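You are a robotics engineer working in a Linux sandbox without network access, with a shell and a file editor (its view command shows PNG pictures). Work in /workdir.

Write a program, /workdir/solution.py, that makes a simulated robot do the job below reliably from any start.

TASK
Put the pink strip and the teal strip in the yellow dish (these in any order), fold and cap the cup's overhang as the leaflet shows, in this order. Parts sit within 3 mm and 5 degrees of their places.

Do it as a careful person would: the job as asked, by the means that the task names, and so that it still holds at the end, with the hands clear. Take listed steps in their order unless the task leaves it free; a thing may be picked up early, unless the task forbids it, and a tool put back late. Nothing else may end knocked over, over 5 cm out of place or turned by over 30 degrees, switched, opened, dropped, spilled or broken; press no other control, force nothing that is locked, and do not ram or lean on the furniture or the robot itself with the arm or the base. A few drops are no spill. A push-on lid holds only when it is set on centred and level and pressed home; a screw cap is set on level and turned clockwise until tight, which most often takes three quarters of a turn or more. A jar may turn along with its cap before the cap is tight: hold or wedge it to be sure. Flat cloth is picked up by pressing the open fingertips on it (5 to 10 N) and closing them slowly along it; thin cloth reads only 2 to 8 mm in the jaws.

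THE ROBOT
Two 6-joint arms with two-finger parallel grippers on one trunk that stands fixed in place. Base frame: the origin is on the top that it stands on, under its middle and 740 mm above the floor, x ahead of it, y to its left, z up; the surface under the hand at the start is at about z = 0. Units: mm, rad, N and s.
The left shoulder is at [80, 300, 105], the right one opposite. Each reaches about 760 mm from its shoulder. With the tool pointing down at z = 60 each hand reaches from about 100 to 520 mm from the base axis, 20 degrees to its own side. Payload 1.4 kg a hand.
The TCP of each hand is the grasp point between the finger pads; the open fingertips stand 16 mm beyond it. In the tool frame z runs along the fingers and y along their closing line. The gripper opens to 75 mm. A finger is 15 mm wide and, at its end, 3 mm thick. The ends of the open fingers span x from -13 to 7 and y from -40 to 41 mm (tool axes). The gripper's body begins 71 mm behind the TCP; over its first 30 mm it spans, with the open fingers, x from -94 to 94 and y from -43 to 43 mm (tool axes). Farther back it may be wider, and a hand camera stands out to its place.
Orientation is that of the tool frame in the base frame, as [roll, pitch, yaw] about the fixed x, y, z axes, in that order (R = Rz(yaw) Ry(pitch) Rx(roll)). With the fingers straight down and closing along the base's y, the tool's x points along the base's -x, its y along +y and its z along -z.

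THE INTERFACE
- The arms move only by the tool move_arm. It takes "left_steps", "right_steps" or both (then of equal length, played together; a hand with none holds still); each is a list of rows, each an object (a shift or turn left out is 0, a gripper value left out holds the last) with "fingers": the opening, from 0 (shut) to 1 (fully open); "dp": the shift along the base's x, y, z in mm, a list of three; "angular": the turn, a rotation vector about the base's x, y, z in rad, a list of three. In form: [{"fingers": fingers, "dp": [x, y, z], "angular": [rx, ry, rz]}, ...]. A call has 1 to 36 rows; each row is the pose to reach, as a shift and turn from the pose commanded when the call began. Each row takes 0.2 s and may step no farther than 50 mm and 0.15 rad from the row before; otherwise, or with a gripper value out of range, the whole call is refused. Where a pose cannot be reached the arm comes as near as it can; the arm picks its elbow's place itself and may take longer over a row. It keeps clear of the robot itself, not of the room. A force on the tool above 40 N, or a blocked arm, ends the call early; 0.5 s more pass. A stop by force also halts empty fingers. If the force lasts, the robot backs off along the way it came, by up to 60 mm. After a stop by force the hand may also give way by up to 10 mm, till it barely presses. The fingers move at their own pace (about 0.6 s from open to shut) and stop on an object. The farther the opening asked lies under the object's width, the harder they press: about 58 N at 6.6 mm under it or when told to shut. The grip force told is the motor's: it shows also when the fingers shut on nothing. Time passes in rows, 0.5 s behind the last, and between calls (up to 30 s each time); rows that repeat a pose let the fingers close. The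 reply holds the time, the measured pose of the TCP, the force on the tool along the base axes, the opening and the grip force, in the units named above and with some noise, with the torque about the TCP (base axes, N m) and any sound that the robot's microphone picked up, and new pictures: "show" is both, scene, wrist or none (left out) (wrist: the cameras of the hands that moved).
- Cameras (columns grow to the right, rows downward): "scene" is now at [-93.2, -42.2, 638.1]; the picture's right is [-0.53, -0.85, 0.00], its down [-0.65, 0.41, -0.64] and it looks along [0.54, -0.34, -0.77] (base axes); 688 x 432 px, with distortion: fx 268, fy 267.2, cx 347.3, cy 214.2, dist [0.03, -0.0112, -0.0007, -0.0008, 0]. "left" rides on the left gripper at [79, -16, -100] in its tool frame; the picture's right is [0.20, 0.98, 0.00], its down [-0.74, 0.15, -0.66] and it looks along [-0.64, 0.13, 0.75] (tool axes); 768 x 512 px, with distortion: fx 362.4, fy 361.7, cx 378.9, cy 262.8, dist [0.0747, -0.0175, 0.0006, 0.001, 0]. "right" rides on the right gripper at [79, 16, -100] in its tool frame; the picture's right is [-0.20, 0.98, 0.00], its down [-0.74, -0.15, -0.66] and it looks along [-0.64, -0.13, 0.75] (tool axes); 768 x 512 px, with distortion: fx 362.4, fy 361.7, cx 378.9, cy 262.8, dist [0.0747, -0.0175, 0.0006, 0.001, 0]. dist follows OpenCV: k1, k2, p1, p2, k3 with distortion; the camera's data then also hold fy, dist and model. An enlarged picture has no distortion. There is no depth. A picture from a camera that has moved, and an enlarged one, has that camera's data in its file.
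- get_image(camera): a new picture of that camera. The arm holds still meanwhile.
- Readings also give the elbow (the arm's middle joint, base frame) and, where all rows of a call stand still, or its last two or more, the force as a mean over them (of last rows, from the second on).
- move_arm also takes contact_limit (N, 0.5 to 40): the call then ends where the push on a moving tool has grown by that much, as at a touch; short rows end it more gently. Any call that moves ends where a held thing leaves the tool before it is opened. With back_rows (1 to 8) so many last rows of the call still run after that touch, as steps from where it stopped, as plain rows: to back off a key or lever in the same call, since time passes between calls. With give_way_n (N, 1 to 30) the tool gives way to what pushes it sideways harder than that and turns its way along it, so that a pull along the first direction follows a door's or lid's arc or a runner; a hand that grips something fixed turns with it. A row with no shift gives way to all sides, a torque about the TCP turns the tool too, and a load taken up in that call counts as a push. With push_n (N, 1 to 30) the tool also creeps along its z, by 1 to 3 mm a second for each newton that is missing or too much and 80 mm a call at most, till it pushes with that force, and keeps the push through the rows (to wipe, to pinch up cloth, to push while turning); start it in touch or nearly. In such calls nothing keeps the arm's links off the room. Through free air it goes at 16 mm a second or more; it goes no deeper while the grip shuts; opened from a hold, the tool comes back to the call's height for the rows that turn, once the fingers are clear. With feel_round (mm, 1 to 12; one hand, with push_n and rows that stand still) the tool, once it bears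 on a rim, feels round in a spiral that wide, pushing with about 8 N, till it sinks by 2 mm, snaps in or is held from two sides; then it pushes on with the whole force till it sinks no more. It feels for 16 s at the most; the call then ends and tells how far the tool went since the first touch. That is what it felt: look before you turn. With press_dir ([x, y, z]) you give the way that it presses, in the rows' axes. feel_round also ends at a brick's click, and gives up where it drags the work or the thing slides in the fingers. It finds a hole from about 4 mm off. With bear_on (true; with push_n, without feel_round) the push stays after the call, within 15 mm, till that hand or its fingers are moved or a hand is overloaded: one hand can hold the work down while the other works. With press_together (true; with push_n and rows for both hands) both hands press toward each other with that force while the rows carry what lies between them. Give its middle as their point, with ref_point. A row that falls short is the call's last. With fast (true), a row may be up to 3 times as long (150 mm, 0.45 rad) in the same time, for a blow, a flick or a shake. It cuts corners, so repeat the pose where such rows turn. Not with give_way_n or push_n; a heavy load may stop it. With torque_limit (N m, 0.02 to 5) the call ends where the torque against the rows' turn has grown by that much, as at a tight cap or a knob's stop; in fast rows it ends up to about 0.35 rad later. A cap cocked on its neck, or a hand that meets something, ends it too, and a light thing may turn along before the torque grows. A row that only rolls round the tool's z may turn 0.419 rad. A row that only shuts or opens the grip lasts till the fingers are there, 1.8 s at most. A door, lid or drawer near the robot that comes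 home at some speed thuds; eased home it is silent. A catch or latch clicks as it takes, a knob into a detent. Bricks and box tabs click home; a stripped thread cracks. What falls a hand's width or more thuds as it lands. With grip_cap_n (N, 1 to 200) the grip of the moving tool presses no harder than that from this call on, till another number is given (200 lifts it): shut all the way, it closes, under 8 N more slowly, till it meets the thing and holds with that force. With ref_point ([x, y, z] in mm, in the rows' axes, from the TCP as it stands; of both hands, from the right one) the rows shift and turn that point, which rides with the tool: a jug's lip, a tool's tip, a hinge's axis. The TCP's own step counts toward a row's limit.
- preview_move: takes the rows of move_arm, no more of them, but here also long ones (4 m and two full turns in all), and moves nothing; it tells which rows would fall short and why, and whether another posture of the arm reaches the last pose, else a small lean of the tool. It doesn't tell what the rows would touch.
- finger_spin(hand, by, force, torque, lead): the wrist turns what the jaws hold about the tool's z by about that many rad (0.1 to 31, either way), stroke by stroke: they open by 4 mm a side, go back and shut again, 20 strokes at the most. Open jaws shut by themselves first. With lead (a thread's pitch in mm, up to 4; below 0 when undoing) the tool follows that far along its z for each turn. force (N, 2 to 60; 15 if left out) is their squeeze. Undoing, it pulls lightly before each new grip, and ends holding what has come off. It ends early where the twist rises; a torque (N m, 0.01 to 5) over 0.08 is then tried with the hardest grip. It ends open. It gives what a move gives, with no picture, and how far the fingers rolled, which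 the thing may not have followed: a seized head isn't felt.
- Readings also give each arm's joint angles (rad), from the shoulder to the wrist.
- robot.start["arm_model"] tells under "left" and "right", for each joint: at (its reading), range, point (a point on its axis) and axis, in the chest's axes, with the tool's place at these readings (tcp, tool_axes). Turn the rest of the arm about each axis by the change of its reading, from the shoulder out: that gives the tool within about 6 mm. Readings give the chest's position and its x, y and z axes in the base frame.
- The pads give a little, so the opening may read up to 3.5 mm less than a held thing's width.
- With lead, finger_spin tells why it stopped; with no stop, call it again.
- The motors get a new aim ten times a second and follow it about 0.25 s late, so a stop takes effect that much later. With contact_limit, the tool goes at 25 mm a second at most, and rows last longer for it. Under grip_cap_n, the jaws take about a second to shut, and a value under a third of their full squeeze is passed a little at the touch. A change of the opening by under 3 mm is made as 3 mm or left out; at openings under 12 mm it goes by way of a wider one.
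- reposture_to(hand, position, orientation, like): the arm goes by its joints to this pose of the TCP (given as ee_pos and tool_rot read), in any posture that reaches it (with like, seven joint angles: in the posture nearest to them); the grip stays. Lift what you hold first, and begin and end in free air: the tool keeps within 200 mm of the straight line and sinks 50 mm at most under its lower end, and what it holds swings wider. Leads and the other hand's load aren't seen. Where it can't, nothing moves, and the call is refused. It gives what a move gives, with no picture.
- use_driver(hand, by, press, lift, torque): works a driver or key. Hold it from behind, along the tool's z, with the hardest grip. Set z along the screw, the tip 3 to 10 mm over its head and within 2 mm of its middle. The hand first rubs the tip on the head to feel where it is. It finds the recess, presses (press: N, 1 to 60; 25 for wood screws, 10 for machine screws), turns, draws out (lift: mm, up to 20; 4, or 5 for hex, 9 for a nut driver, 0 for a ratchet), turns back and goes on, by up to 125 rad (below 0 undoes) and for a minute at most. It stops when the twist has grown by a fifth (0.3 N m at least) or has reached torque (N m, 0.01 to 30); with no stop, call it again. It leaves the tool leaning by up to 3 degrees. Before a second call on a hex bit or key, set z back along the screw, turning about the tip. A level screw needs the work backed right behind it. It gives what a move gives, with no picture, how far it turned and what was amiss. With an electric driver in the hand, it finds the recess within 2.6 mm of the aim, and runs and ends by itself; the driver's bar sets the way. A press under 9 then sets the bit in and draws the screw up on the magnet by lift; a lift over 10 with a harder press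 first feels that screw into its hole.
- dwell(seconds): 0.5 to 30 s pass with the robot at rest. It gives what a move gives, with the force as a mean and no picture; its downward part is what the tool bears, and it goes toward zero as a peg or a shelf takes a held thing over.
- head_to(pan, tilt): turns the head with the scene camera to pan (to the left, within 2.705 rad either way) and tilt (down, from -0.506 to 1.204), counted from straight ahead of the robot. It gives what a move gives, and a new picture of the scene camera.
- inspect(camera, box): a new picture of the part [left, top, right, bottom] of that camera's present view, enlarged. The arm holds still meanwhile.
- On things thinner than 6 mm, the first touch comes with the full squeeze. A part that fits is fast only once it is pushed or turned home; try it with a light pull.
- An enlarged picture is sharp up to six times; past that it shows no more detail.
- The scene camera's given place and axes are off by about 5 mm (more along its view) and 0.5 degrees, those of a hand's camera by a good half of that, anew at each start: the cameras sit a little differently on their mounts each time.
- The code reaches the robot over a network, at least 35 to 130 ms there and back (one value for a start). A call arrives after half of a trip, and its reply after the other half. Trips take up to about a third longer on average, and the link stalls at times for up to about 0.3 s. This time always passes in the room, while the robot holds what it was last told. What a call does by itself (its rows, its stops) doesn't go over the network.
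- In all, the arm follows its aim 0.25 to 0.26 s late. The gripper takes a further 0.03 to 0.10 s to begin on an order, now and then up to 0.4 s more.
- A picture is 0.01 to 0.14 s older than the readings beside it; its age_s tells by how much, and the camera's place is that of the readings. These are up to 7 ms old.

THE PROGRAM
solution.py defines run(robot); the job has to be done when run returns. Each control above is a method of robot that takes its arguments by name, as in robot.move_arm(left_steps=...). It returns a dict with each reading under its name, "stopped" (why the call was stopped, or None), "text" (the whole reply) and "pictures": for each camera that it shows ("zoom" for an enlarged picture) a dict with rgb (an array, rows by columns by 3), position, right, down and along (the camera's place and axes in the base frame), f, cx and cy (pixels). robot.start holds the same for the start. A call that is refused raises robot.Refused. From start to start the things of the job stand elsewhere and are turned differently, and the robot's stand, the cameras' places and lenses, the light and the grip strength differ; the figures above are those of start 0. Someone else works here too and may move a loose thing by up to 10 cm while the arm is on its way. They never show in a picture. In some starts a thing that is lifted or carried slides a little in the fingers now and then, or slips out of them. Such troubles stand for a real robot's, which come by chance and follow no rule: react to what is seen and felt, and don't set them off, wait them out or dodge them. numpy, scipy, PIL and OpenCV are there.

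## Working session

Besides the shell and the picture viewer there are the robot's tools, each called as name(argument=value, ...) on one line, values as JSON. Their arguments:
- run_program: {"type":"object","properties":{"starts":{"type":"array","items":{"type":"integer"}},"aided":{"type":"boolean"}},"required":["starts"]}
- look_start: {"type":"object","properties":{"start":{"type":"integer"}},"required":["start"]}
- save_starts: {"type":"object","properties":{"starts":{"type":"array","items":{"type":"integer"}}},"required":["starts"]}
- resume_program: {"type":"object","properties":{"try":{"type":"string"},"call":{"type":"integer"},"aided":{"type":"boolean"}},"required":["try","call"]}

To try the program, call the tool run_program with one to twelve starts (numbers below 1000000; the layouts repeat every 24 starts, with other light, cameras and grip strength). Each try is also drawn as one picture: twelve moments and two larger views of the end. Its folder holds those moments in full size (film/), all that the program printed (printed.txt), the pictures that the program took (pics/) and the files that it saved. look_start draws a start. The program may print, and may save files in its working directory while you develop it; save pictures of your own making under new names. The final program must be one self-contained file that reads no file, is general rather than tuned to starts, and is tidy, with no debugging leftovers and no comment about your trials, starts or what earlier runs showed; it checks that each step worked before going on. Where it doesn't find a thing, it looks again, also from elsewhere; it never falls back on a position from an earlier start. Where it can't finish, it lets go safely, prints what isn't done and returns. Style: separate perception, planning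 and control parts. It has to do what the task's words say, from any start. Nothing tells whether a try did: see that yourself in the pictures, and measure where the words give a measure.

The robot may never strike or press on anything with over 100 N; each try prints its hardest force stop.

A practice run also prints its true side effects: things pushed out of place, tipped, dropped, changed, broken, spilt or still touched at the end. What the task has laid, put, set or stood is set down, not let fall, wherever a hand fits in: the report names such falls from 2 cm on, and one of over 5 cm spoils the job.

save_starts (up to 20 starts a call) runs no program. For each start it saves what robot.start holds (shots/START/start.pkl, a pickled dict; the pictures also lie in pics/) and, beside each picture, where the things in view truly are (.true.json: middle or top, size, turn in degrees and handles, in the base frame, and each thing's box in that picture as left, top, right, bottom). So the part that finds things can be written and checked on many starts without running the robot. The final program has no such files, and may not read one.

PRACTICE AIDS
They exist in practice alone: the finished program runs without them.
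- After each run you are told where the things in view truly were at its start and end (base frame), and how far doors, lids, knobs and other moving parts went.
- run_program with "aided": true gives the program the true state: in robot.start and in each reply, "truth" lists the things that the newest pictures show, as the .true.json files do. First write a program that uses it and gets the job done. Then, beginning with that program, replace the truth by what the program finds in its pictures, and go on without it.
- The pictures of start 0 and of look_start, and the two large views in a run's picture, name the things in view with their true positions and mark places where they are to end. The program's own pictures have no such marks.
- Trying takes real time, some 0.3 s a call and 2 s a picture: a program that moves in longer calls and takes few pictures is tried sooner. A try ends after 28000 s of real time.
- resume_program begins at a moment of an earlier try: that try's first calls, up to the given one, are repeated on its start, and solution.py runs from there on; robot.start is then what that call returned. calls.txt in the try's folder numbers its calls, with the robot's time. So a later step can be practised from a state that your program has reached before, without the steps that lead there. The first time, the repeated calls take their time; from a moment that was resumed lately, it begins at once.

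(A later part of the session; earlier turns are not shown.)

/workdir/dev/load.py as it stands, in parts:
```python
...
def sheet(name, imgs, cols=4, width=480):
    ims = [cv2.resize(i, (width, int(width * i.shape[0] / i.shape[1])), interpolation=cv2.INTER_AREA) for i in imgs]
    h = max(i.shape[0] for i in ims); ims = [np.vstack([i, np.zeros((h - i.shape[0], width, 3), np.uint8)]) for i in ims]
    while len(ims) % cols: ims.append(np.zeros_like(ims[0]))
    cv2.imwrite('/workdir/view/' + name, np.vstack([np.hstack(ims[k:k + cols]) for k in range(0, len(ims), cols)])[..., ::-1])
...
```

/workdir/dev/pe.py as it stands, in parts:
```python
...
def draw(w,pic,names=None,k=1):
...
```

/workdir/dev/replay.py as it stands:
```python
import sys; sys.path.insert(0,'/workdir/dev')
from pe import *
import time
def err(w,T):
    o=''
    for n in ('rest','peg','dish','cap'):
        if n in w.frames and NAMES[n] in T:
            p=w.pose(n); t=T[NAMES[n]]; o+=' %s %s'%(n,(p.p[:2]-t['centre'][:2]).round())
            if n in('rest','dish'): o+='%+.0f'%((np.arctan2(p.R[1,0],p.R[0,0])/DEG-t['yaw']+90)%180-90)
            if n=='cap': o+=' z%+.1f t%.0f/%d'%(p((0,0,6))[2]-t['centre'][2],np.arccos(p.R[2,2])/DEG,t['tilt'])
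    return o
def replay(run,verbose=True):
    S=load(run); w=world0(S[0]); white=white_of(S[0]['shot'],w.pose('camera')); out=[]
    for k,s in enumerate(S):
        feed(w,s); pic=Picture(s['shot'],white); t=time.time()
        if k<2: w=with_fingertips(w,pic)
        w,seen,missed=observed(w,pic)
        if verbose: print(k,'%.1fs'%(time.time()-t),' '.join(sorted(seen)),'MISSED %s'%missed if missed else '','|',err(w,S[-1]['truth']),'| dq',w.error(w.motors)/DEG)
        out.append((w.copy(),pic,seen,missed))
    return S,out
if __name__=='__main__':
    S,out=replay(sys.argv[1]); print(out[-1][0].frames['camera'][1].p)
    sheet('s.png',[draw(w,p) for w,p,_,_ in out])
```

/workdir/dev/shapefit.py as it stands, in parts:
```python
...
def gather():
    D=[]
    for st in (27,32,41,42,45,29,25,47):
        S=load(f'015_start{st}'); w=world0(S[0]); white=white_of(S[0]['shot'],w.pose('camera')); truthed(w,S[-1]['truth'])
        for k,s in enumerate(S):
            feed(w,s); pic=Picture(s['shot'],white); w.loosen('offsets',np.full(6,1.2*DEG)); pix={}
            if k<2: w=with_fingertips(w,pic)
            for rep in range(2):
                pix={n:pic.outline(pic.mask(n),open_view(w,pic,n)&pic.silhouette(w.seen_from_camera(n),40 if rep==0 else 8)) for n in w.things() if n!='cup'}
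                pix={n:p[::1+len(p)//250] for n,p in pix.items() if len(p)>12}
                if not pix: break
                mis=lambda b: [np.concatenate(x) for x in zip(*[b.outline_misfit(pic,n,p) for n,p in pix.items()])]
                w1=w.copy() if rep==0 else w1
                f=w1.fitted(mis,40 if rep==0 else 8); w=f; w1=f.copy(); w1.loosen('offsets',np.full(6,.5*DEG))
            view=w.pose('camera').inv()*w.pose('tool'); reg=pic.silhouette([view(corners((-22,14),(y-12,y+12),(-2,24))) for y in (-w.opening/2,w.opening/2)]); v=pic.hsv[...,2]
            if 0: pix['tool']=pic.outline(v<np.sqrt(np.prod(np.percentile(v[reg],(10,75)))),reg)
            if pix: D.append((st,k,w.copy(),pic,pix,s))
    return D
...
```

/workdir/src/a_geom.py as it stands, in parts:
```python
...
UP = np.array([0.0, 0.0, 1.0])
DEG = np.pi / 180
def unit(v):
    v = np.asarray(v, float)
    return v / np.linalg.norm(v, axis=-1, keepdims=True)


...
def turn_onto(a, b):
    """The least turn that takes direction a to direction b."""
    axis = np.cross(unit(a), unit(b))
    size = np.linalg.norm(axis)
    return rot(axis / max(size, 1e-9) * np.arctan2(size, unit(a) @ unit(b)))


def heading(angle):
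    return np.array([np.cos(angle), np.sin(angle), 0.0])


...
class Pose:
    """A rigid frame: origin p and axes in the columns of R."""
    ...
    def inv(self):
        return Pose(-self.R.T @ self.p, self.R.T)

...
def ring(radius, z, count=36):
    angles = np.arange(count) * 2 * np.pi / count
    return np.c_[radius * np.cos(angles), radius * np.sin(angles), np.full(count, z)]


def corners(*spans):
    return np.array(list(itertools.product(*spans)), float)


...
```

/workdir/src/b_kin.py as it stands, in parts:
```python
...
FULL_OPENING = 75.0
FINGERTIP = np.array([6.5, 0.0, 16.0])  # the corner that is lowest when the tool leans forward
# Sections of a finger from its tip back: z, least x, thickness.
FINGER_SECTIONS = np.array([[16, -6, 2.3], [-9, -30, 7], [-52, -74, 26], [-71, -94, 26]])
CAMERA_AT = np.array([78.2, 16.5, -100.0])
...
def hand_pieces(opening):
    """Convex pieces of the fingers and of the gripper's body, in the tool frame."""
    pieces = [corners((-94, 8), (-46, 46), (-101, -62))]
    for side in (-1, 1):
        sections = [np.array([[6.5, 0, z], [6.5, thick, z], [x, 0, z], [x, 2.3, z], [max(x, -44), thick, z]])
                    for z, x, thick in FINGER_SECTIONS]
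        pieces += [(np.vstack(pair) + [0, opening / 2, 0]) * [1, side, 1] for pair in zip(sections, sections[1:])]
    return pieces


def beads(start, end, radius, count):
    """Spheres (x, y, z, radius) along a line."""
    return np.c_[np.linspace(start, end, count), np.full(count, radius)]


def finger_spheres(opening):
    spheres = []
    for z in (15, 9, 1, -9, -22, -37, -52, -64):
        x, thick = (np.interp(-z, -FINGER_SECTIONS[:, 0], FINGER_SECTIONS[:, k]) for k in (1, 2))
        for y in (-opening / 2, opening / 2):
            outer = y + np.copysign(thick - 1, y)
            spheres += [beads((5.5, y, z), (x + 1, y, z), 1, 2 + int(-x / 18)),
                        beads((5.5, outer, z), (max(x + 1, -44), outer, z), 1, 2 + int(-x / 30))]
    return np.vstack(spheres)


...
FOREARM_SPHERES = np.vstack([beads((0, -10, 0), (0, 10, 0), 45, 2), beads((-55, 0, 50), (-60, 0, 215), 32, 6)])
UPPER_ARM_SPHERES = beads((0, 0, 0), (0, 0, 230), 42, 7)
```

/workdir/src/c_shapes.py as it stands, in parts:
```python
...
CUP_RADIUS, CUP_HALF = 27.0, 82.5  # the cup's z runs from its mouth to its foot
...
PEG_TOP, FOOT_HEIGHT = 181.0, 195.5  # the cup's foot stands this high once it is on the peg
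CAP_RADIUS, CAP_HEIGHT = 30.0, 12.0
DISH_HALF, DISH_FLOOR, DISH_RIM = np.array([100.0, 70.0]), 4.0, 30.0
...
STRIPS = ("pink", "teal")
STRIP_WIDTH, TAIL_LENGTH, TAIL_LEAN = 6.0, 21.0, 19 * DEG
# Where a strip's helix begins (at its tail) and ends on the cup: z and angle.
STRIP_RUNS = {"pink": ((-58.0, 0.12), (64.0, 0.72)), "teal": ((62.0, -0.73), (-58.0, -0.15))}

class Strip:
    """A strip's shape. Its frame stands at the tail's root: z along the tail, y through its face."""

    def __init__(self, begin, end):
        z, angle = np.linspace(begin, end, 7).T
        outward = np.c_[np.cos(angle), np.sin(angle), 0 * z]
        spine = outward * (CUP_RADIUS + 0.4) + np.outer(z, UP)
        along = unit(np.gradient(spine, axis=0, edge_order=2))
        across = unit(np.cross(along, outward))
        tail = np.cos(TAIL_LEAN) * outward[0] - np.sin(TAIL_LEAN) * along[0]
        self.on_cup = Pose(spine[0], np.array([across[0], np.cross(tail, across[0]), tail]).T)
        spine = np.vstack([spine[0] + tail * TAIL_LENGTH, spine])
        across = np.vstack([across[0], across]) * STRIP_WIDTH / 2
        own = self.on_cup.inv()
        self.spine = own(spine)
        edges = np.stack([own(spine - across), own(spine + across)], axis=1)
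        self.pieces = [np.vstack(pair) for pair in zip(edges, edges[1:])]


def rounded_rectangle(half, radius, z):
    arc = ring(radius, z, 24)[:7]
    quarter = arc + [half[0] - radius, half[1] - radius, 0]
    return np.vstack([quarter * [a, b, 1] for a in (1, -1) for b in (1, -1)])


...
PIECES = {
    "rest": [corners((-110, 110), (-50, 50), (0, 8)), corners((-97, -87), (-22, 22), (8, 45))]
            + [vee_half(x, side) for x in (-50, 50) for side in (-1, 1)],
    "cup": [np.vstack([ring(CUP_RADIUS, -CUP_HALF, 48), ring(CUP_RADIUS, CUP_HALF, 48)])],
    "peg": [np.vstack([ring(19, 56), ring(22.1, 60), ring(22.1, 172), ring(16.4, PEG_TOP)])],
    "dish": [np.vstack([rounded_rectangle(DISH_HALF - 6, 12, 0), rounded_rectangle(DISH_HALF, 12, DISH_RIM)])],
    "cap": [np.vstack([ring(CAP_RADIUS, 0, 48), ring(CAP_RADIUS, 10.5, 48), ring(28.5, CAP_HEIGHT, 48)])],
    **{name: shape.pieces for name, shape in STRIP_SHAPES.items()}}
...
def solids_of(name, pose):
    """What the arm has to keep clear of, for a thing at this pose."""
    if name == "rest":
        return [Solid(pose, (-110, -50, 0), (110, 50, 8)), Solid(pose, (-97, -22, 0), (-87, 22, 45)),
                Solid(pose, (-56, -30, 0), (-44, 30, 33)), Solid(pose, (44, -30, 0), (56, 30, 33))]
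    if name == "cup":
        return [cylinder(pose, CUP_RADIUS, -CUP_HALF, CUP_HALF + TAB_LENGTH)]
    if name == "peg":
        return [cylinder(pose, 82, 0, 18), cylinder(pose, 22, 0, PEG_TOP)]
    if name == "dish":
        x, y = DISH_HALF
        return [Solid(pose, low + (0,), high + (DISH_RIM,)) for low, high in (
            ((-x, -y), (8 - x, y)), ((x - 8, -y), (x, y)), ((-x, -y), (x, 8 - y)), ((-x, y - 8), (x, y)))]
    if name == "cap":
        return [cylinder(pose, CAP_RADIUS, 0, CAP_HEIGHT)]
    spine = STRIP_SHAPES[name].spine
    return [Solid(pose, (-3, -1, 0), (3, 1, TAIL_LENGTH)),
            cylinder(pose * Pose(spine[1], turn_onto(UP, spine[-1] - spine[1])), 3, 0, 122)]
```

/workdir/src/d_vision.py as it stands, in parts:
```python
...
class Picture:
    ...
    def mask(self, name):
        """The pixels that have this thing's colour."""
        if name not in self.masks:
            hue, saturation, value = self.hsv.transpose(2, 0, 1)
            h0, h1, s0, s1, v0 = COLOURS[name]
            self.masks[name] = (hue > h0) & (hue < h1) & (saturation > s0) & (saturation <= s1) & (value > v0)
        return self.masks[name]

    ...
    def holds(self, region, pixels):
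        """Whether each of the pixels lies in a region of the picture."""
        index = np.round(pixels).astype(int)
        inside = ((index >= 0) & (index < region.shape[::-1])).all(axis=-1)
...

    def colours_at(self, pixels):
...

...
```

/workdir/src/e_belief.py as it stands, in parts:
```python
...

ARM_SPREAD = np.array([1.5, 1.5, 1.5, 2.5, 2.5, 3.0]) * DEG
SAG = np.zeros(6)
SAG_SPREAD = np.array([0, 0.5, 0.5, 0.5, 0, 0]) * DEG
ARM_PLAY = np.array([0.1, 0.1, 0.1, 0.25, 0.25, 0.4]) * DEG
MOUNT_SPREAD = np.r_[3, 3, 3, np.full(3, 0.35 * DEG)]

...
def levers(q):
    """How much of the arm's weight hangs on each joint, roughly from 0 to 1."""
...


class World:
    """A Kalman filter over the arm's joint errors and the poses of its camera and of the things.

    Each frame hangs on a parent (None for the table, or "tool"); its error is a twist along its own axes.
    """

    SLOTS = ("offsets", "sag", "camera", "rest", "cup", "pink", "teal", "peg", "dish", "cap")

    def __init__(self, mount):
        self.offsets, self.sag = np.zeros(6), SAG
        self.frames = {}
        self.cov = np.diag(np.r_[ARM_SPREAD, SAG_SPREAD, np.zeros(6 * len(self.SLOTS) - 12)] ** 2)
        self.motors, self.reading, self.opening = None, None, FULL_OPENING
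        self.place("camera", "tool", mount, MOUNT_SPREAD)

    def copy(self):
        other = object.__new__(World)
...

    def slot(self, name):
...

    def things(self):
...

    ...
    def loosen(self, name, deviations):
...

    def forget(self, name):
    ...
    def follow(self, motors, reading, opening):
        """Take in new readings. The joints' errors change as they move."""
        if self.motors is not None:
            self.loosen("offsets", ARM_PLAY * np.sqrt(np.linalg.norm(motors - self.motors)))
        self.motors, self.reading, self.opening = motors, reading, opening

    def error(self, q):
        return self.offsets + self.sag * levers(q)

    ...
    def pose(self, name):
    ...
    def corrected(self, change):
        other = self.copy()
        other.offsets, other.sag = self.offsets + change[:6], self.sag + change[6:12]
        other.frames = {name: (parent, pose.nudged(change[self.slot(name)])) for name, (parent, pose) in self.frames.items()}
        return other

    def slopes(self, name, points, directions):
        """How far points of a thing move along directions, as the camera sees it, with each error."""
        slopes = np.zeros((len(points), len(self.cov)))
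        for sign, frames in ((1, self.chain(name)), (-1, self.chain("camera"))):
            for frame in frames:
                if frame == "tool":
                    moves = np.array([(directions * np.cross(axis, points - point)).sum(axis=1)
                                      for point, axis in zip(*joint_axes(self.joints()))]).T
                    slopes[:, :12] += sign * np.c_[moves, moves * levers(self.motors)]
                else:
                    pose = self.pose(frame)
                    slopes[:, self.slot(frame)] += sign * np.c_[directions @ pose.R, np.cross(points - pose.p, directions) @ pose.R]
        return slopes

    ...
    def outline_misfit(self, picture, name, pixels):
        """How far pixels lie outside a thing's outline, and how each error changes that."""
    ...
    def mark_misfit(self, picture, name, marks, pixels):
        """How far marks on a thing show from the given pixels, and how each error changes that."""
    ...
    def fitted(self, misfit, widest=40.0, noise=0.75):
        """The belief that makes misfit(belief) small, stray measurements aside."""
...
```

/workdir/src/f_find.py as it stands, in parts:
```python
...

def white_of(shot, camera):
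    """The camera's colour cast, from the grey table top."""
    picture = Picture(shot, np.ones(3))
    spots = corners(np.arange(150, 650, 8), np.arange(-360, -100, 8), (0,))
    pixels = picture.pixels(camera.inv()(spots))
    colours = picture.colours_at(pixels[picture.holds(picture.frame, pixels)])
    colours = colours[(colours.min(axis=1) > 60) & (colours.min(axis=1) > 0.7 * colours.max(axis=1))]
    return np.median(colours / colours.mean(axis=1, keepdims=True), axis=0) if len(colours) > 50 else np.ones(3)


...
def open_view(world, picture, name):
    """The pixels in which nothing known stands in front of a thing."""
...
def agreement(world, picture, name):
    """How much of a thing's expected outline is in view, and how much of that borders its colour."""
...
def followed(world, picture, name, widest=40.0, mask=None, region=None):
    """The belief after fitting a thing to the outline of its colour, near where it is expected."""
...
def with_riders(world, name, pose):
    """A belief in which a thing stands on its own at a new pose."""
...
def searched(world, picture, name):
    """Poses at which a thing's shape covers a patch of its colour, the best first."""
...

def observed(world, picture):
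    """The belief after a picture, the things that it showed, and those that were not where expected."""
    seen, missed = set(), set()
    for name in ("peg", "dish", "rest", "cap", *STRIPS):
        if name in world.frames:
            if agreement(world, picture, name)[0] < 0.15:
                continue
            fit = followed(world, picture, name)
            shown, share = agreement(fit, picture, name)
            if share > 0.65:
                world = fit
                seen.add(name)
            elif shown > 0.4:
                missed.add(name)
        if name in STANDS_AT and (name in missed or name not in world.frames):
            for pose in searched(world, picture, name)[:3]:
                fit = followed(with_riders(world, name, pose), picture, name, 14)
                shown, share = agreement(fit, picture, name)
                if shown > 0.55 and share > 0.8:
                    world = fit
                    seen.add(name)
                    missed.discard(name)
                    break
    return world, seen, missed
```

```bash
cd /workdir; python3 - <<'EOF'
def sub(p,*pairs):
    s=open(p).read()
    for a,b in pairs:
        assert a in s,(p,a); s=s.replace(a,b)
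    open(p,'w').write(s)
sub('src/b_kin.py',
 ('FINGERTIP = np.array([6.5, 0.0, 16.0])','FINGERTIP = np.array([6.0, 0.0, 17.0])'),
 ('[[16, -6, 2.3], [-9, -30, 7], [-52, -74, 26], [-71, -94, 26]]','[[17.9, -6, 2.8], [-9, -29, 7.6], [-52, -74, 26], [-71, -94, 26]]'),
 ('[[6.5, 0, z], [6.5, thick, z], [x, 0, z], [x, 2.3, z], [max(x, -44), thick, z]]','[[5.4, 0, z], [5.4, thick, z], [x, 0, z], [x, 2.8, z], [max(x, -44), thick, z]]'),
 ('[0, opening / 2, 0]) * [1, side, 1]','[0, 0.51 * opening, 0]) * [1, side, 1]'),
 ('for z in (15, 9, 1,','for z in (16, 9, 1,'),
 ('\nUPPER_ARM_SPHERES = beads((0, 0, 0), (0, 0, 230), 42, 7)',''))
sub('src/c_shapes.py',
 ('STRIP_WIDTH, TAIL_LENGTH, TAIL_LEAN = 6.0, 21.0, 19 * DEG','STRIP_WIDTH, TAIL_LENGTH = 5.9, 17.0'),
 ('((-58.0, 0.12), (64.0, 0.72)), "teal": ((62.0, -0.73), (-58.0, -0.15))','((-53.0, 0.15), (65.3, 0.723)), "teal": ((65.0, -0.729), (-58.5, -0.139))'),
 ("at the tail's root:","where the tail's straight part begins:"),
 ('''        tail = np.cos(TAIL_LEAN) * outward[0] - np.sin(TAIL_LEAN) * along[0]
        self.on_cup = Pose(spine[0], np''','''        tail = unit(outward[0] - 0.22 * along[0])
        bend = spine[0] + 3.7 * outward[0] - 3.5 * along[0]
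        self.on_cup = Pose(bend, np'''),
 ('np.vstack([spine[0] + tail * TAIL_LENGTH, spine])','np.vstack([bend + tail * TAIL_LENGTH, bend, spine])'),
 ('np.vstack([across[0], across])','np.vstack([across[0], across[0], across])'),
 ('ring(19, 56), ring(22.1, 60), ring(22.1, 172), ring(16.4, PEG_TOP)','ring(18, 54.2), ring(22.1, 59.3), ring(22.1, 172.4), ring(16.2, PEG_TOP)'),
 ('rounded_rectangle(DISH_HALF - 6, 12, 0), rounded_rectangle(DISH_HALF, 12, DISH_RIM)','rounded_rectangle(DISH_HALF - inset, 13, z) for inset, z in ((2.5, 4.5), (0.2, 9.5), (0, 29.2))'),
 ('ring(CAP_RADIUS, 0, 48), ring(CAP_RADIUS, 10.5, 48), ring(28.5, CAP_HEIGHT, 48)','ring(29.85, 0, 48), ring(29.85, 10.5, 48), ring(28.4, CAP_HEIGHT, 48)'),
 ('corners((-110, 110), (-50, 50), (0, 8)), corners((-97','corners((-109.8, 109.8), (-49.9, 49.9), (0, 7.9)), corners((-97'),
 ('Pose(spine[1], turn_onto(UP, spine[-1] - spine[1]))','Pose(spine[2], turn_onto(UP, spine[-1] - spine[2]))'))
sub('src/e_belief.py',
 ('''ARM_SPREAD = np.array([1.5, 1.5, 1.5, 2.5, 2.5, 3.0]) * DEG
SAG = np.zeros(6)
SAG_SPREAD = np.array([0, 0.5, 0.5, 0.5, 0, 0]) * DEG
ARM_PLAY = np.array([0.1, 0.1, 0.1, 0.25, 0.25, 0.4]) * DEG
MOUNT_SPREAD = np.r_[3, 3, 3, np.full(3, 0.35 * DEG)]''','''# A joint lies off its motor's reading by a fixed offset, by its sag, and by a play that changes as it moves.
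OFFSET_SPREAD = np.array([0, 1.3, 1.2, 1.5, 1.3, 2.5]) * DEG
SAG = np.array([0, 0.55, 0.3, 0.9, 0, 0]) * DEG
PLAY_SPREAD = np.array([0.37, 0.22, 0.45, 0.35, 0.5, 0.4]) * DEG
MOUNT_SPREAD = np.r_[2.2, 2.2, 3.8, np.full(3, 0.35 * DEG)]'''),
 ('"offsets", "sag", "camera"','"offsets", "play", "camera"'),
 ('self.offsets, self.sag = np.zeros(6), SAG\n        self.frames = {}','self.offsets, self.play = np.zeros(6), np.zeros(6)\n        self.frames = {}\n        self.cup_print = None'),
 ('np.r_[ARM_SPREAD, SAG_SPREAD,','np.r_[OFFSET_SPREAD, PLAY_SPREAD,'),
 ('''"""Take in new readings. The joints' errors change as they move."""
        if self.motors is not None:
            self.loosen("offsets", ARM_PLAY * np.sqrt(np.linalg.norm(motors - self.motors)))''','''"""Take in new readings. The farther the joints moved, the less is known of their play."""
        if self.motors is not None:
            kept, play = np.exp(-np.linalg.norm(motors - self.motors) / 0.8), self.slot("play")
            self.play = self.play * kept
            self.cov[play] *= kept
            self.cov[:, play] *= kept
            self.loosen("play", PLAY_SPREAD * np.sqrt(1 - kept ** 2))'''),
 ('self.offsets + self.sag * levers(q)','self.offsets + self.play + SAG * levers(q)'),
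 ('other.offsets, other.sag = self.offsets + change[:6], self.sag + change[6:12]','other.offsets, other.play = self.offsets + change[:6], self.play + change[6:12]'),
 ('np.c_[moves, moves * levers(self.motors)]','np.c_[moves, moves]'))
s=open('src/f_find.py').read(); i=s.index('def observed(')
s=s[:i]+'''def cup_surface(rows, columns):
    """Points on the cup's side, from their places in its unrolled print."""
    angle = (np.asarray(columns) - PRINT_SHAPE[1] / 2) * PRINT_STEP / CUP_RADIUS
    return np.stack([CUP_RADIUS * np.cos(angle), CUP_RADIUS * np.sin(angle), (rows - PRINT_SHAPE[0] / 2) * PRINT_STEP], axis=-1)


def unrolled(world, picture):
    """The pattern on the cup's side, laid flat, and where the picture shows it well."""
    view, surface = world.pose("camera").inv() * world.pose("cup"), cup_surface(*np.indices(PRINT_SHAPE))
    points = view(surface)
    facing = -(unit(points) * ((surface * [1, 1, 0]) @ view.R.T)).sum(axis=-1) / CUP_RADIUS
    pixels = picture.pixels(points)
    shown = (facing > 0.35) & (points[..., 2] < 330 * facing) & picture.holds(open_view(world, picture, "cup"), pixels)
    weight = shown[..., None] * np.ones(3, np.float32)
    shades = cv2.GaussianBlur(np.log(picture.colours_at(pixels) + 12), (0, 0), 1)
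    ground = cv2.GaussianBlur(shades * weight, (0, 0), 7) / (cv2.GaussianBlur(weight, (0, 0), 7) + 1e-4)
    return np.clip(shades - ground, -0.4, 0.3) * weight, shown


def peak_of(scores):
    """Where a row of scores is highest, to a part of a step."""
    k = int(np.clip(np.argmax(scores), 1, len(scores) - 2))
    a, b, c = scores[k - 1:k + 2]
    return k + np.clip((c - a) / max(4 * b - 2 * a - 2 * c, 1e-9), -1, 1)


def print_marks(world, picture, reach):
    """Marks of the cup's remembered print, the pixels at which they show, and how many were in view."""
    (pattern, known), (current, shown) = world.cup_print, unrolled(world, picture)
    current = np.pad(current, ((reach, reach), (reach, reach), (0, 0)))
    places, shifts, tried = [], [], 0
    for row, column in itertools.product(range(0, PRINT_SHAPE[0] - PATCH, 16), range(0, PRINT_SHAPE[1] - PATCH, 14)):
        patch = np.s_[row:row + PATCH, column:column + PATCH]
        if known[patch].mean() > 0.75 and shown[patch].mean() > 0.9 and pattern[patch].std() > 0.06:
            tried += 1
            window = current[row:row + PATCH + 2 * reach, column:column + PATCH + 2 * reach]
            scores = cv2.matchTemplate(window, pattern[patch], cv2.TM_CCOEFF_NORMED)
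            if scores.max() > 0.6:
                places.append(np.array([row, column]) + (PATCH - 1) / 2)
                shifts.append([peak_of(scores.max(axis=1)) - reach, peak_of(scores.max(axis=0)) - reach])
    places, shifts = np.reshape(places, (-1, 2)), np.reshape(shifts, (-1, 2))
    view = world.pose("camera").inv() * world.pose("cup")
    return cup_surface(*places.T), picture.pixels(view(cup_surface(*(places + shifts).T))), tried


def cup_sides(world, picture):
    """Points on the cup's two straight edges, found within a few pixels of where they are expected."""
    view, region = world.pose("camera").inv() * world.pose("cup"), open_view(world, picture, "cup")
    eye, steps, found = view.inv().p, np.arange(-4.5, 4.6, 0.5), []
    for side, z in itertools.product((-1, 1), np.arange(-78, 70, 13)):
        angle = np.arctan2(eye[1], eye[0]) + side * np.arccos(CUP_RADIUS / max(np.hypot(*eye[:2]), CUP_RADIUS))
        line = picture.pixels(view(CUP_RADIUS * heading(angle) + np.outer(z + np.arange(0, 13, 0.5), UP)))
        if picture.holds(region, line).all():
            across = unit(line[-1] - line[0])[::-1] * [1, -1]
            colours = picture.colours_at(line[:, None] + steps[:, None] * across)
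            strength = np.linalg.norm(np.median(colours[:, 3:] - colours[:, :-3], axis=0), axis=1)
            if strength.max() > 7 and 0 < strength.argmax() < len(strength) - 1:
                found.append(line.mean(axis=0) + (steps[0] + 0.5 * (peak_of(strength) + 1.5)) * across)
    return np.reshape(found, (-1, 2))


def with_cup(world, picture):
    """The belief after fitting the cup to its print and its sides, how many marks were in view and how many agree."""
    tried = agreeing = 0
    if world.cup_print is not None:
        fit = world
        for reach in (36, 16, 5):
            marks, pixels, tried = print_marks(fit, picture, reach)
            if len(marks) < 5:
                return world, tried, 0
            fit = world.fitted(lambda belief: belief.mark_misfit(picture, "cup", marks, pixels), 90, 1.2)
        agreeing = (np.abs(fit.mark_misfit(picture, "cup", marks, pixels)[0]).reshape(-1, 2).max(axis=1) < 2.5).sum()
        if agreeing < max(5, 0.3 * tried):
            return world, tried, 0
        world = fit
    sides = cup_sides(world, picture)
    if len(sides) > 3:
        world = world.fitted(lambda belief: belief.outline_misfit(picture, "cup", sides), 5, 0.6)
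    return world, tried, agreeing


def remember_print(world, picture):
    """Add what the picture shows of the cup's print to what is known of it."""
    pattern, shown = unrolled(world, picture)
    if world.cup_print is not None:
        old, known = world.cup_print
        pattern, shown = np.where(known[..., None], old, pattern), shown | known
    if shown.mean() > 0.15:
        world.cup_print = pattern, shown


'''+s[i:]
s=s.replace('''    return world, seen, missed
''','''    if "cup" in world.frames:
        world, tried, agreeing = with_cup(world, picture)
        if agreeing:
            seen.add("cup")
        elif tried > 12:
            missed.add("cup")
        if agreeing or world.cup_print is None and seen >= {"rest", *STRIPS}:
            remember_print(world, picture)
    return world, seen, missed
''').replace('''

def white_of''','''PRINT_SHAPE, PRINT_STEP, PATCH = (320, 170), 0.5, 28  # the cup's print is kept as a map with 0.5 mm a cell


def white_of''',1)
open('src/f_find.py','w').write(s)
sub('dev/replay.py',("        w,seen,missed=observed(w,pic)","        w0=w; w,seen,missed=observed(w,pic)\n        if 'cup' in w0.frames and verbose: print('     cup',with_cup(w,pic)[1:],len(cup_sides(w,pic)),w.frames['cup'][1].p,end='')"))
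EOF
for s in 32 27 41; do python3 dev/replay.py 015_start$s; done
```

```text
0 0.3s   |  | dq [0.  0.4 0.3 0.  0.  0. ]
1 0.5s cap dish peg  |  peg [0. 1.] dish [1. 0.]-0 cap [ 0. -2.] z-0.1 t0/0 | dq [-0.   0.1  0.1  0.8 -0.3  1.3]
2 0.5s cap dish peg  |  peg [ 1. -1.] dish [ 2. -3.]-1 cap [ 2. -5.] z-0.6 t0/0 | dq [-0.   0.2 -0.2  0.6 -0.1  1.5]
3 0.2s cap dish peg  |  peg [-1.  1.] dish [-0.  1.]-0 cap [ 1. -1.] z-0.7 t0/0 | dq [-0.1  0.2 -0.3  1.  -0.2  1.1]
4 0.4s cap dish  |  peg [-5.  2.] dish [-5.  4.]+0 cap [-3.  3.] z-0.6 t1/0 | dq [-0.   0.1  0.   1.4 -0.   0.4]
5 0.3s cap dish  |  peg [-4.  2.] dish [ 24. 106.]+0 cap [-1.  3.] z-0.9 t0/0 | dq [-0.   0.3 -0.   1.6 -0.1  0.4]
6 0.3s dish peg  |  peg [-7.  4.] dish [-7. 15.]+1 cap [-3.  8.] z-1.4 t0/0 | dq [-0.3  0.2  0.3  1.1 -1.7  0.6]
7 0.4s dish peg  |  peg [-5.  5.] dish [-5. 11.]+0 cap [-2.  7.] z-1.3 t0/0 | dq [-0.3 -0.3  0.6  1.  -1.1  0.3]
8 0.3s peg pink rest teal  |  rest [-5.  1.]+1 peg [-5.  4.] dish [-4. 11.]+0 cap [-2.  6.] z-1.2 t0/0 | dq [ 0.2 -0.2  0.2  1.2 -0.3  0.1]
     cup (14, np.int64(14)) 20 [-5.1 -0.4 49.9]9 0.5s cup pink rest teal  |  rest [-6.  1.]+1 peg [-6.  5.] dish [-6. 13.]+1 cap [-3.  8.] z-1.2 t0/0 | dq [ 0.  -0.2  0.2  1.4 -0.6 -0.3]
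     cup (17, np.int64(17)) 19 [-5.1 -0.5 50.1]10 0.5s cup pink rest teal  |  rest [-6.  1.]+1 peg [-6.  4.] dish [-5. 12.]+1 cap [-2.  7.] z-1.2 t0/0 | dq [ 0.1 -0.4  0.4  1.1 -0.3  0. ]
     cup (19, np.int64(19)) 23 [-5.1 -0.5 50.2]11 0.5s cup pink rest teal  |  rest [-6.  1.]+1 peg [-6.  4.] dish [-5. 12.]+1 cap [-2.  7.] z-1.2 t0/0 | dq [-0.  -0.2  0.4  0.8 -0.5  0. ]
[ 80.1  15.6 -95.9]
0 0.3s   |  | dq [ 0.   0.4  0.3 -0.   0.   0. ]
1 0.2s cap dish  |  dish [ 14. -18.]-5 cap [ -2. -22.] z-0.0 t0/0 | dq [-0.  -1.4 -1.2 -0.1  0.1 -0.3]
2 0.4s cap dish peg  |  peg [10.  1.] dish [12. -1.]-1 cap [ 9. -4.] z-0.5 t1/0 | dq [ 0.2 -1.5  0.6 -2.8 -1.1 -3.5]
3 0.1s cap dish  |  peg [7. 4.] dish [9. 5.]-0 cap [7. 3.] z-0.5 t1/0 | dq [-0.1 -1.5  0.7 -2.3 -1.5 -3.9]
4 0.2s cap  |  peg [8. 4.] dish [10.  6.]-0 cap [9. 4.] z-0.5 t1/0 | dq [-0.  -0.9  0.7 -2.2 -1.6 -4.2]
5 0.3s cap  |  peg [10.  4.] dish [13.  6.]-0 cap [11.  4.] z-0.6 t0/0 | dq [-0.1 -0.5  0.4 -2.3 -1.4 -4.2]
6 0.2s cap dish  |  peg [8. 5.] dish [9. 8.]-0 cap [9. 6.] z-1.0 t0/0 | dq [-0.1 -0.8  0.6 -2.4 -1.6 -4.2]
7 0.3s cap dish peg  |  peg [9. 5.] dish [11.  7.]-0 cap [11.  5.] z-0.9 t0/0 | dq [ 0.1 -1.   0.6 -2.9 -1.5 -4.3]
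8 0.4s dish peg  |  peg [9. 5.] dish [11. 10.]+0 cap [12.  8.] z-0.7 t0/0 | dq [ 0.  -1.  -0.6 -2.1 -1.9 -4.7]
9 0.5s cap dish peg  |  peg [10.  4.] dish [12.  9.]+0 cap [13.  7.] z-0.7 t0/0 | dq [ 0.1 -0.6  0.1 -2.7 -1.6 -4.8]
10 0.3s dish peg  |  peg [9. 4.] dish [12.  9.]+0 cap [13.  7.] z-0.6 t0/0 | dq [ 0.2 -0.8  0.  -2.6 -1.8 -4.7]
11 0.4s   |  peg [9. 4.] dish [12.  9.]+0 cap [13.  7.] z-0.6 t0/0 | dq [ 0.1 -0.6 -0.1 -3.  -1.8 -4.8]
[  85.2   16.6 -105.1]
0 0.4s   |  | dq [0.  0.4 0.3 0.  0.  0. ]
1 0.2s dish  |  dish [-4.  5.]-2 | dq [-0.  -0.1 -0.   2.8 -1.6  3.6]
2 0.4s dish peg  |  peg [-10.   8.] dish [-10.  10.]+0 | dq [ 0.2 -0.4  0.4  2.2 -1.9  1.5]
3 0.2s dish  |  peg [-11.   8.] dish [-11.  11.]+0 | dq [ 0.  -0.4  0.4  2.4 -1.9  1.5]
4 0.3s cap  |  peg [-5.  8.] dish [-5. 10.]+0 cap [12.  9.] z+1.4 t7/14 | dq [ 0.1  1.2  0.1  2.5 -1.5  1.5]
5 0.2s dish peg  |  peg [-8.  9.] dish [-10.  13.]+1 cap [ 9. 12.] z+1.8 t6/14 | dq [ 0.2  0.9 -0.7  2.7 -1.9  0.9]
6 0.2s dish peg MISSED {'cap'} |  peg [-8.  8.] dish [-10.  11.]+1 cap [10. 11.] z+1.7 t6/14 | dq [ 0.2  1.2 -1.4  2.9 -1.9  1. ]
7 0.5s dish peg MISSED {'cap'} |  peg [-8.  8.] dish [-10.  11.]+1 cap [10. 11.] z+1.7 t6/14 | dq [ 0.1  0.7 -0.8  3.  -1.7  0.9]
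8 0.5s   |  peg [-8.  8.] dish [-10.  11.]+1 cap [10. 11.] z+1.7 t6/14 | dq [ 0.   0.8 -0.9  2.7 -1.7  0.9]
9 0.5s peg MISSED {'cap'} |  peg [-8.  9.] dish [-10.  11.]+1 cap [10. 11.] z+1.7 t6/14 | dq [-0.1  0.8 -0.7  2.8 -1.5  1. ]
10 0.3s   |  peg [-8.  9.] dish [-10.  11.]+1 cap [10. 11.] z+1.7 t6/14 | dq [-0.   0.9 -0.9  2.5 -1.7  0.9]
[ 77.6  17.  -98.6]
```

```bash
cd /workdir; python3 - <<'EOF'
import sys; sys.path.insert(0,'dev')
from replay import *
ims=[]
for st,ks,n in ((27,(8,9,10),'rest'),(41,(7,8,9),'rest'),(32,(2,),'rest'),(41,(2,3,4,6,7),'cap')):
    S,out=replay(f'015_start{st}',False)
    for k in ks:
        w,pic,_,_=out[k]; w=w.copy(); 
        if k!=6 and k!=7 or n=='rest':
            w.forget(n); f=searched(w,pic,n); print(st,k,n,len(f),end=' ')
            if f: w=followed(with_riders(w,n,f[0]),pic,n,14)
        if n in w.frames: print(np.round(agreement(w,pic,n),2),err(w,S[-1]['truth']))
        else: print()
        im=draw(w,pic,[x for x in w.things() if x in (n,'cup')] or ['tool']); im[pic.mask(n)]//=np.array([1,2,1],np.uint8); ims.append(im)
sheet('s.png',ims)
EOF
```

```text
27 8 rest 8 [0.3 0.9]  rest [-16.   1.]+0 peg [9. 5.] dish [11. 10.]+0 cap [12.  8.] z-0.7 t0/0
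27 9 rest 8 [0.4 1. ]  rest [10.  3.]+0 peg [9. 4.] dish [12.  9.]+0 cap [13.  7.] z-0.7 t0/0
27 10 rest 2 [0.1 0.7]  rest [395. -71.]+51 peg [9. 4.] dish [12.  9.]+0 cap [13.  7.] z-0.6 t0/0
41 7 rest 7 [0.4 0.9]  rest [-21.  10.]+1 peg [-8.  8.] dish [-10.  11.]+1 cap [10. 10.] z+1.7 t6/14
41 8 rest 4 [0.2 0.9]  rest [-9.  4.]+1 peg [-8.  8.] dish [-10.  11.]+1 cap [10. 11.] z+1.7 t6/14
41 9 rest 11 [0.2 0.4]  rest [400.  43.]-62 peg [-8.  9.] dish [-10.  11.]+1 cap [10. 11.] z+1.7 t6/14
32 2 rest 4 [0.4 0.7]  rest [-1. 81.]-1 peg [ 1. -1.] dish [ 2. -3.]-1 cap [ 2. -5.] z-0.6 t0/0
41 2 cap 0 
41 3 cap 1 [1.  0.7]  peg [-7.  7.] dish [-7.  7.]+0 cap [-9.  5.] z+0.2 t10/14
41 4 cap 1 [0.9 0.9]  peg [-5.  8.] dish [-5. 10.]+0 cap [12.  9.] z+1.2 t7/14
[0.9 0.2]  peg [-8.  8.] dish [-10.  11.]+1 cap [10. 11.] z+1.7 t6/14
[0.9 0.1]  peg [-8.  8.] dish [-10.  11.]+1 cap [10. 11.] z+1.7 t6/14
```

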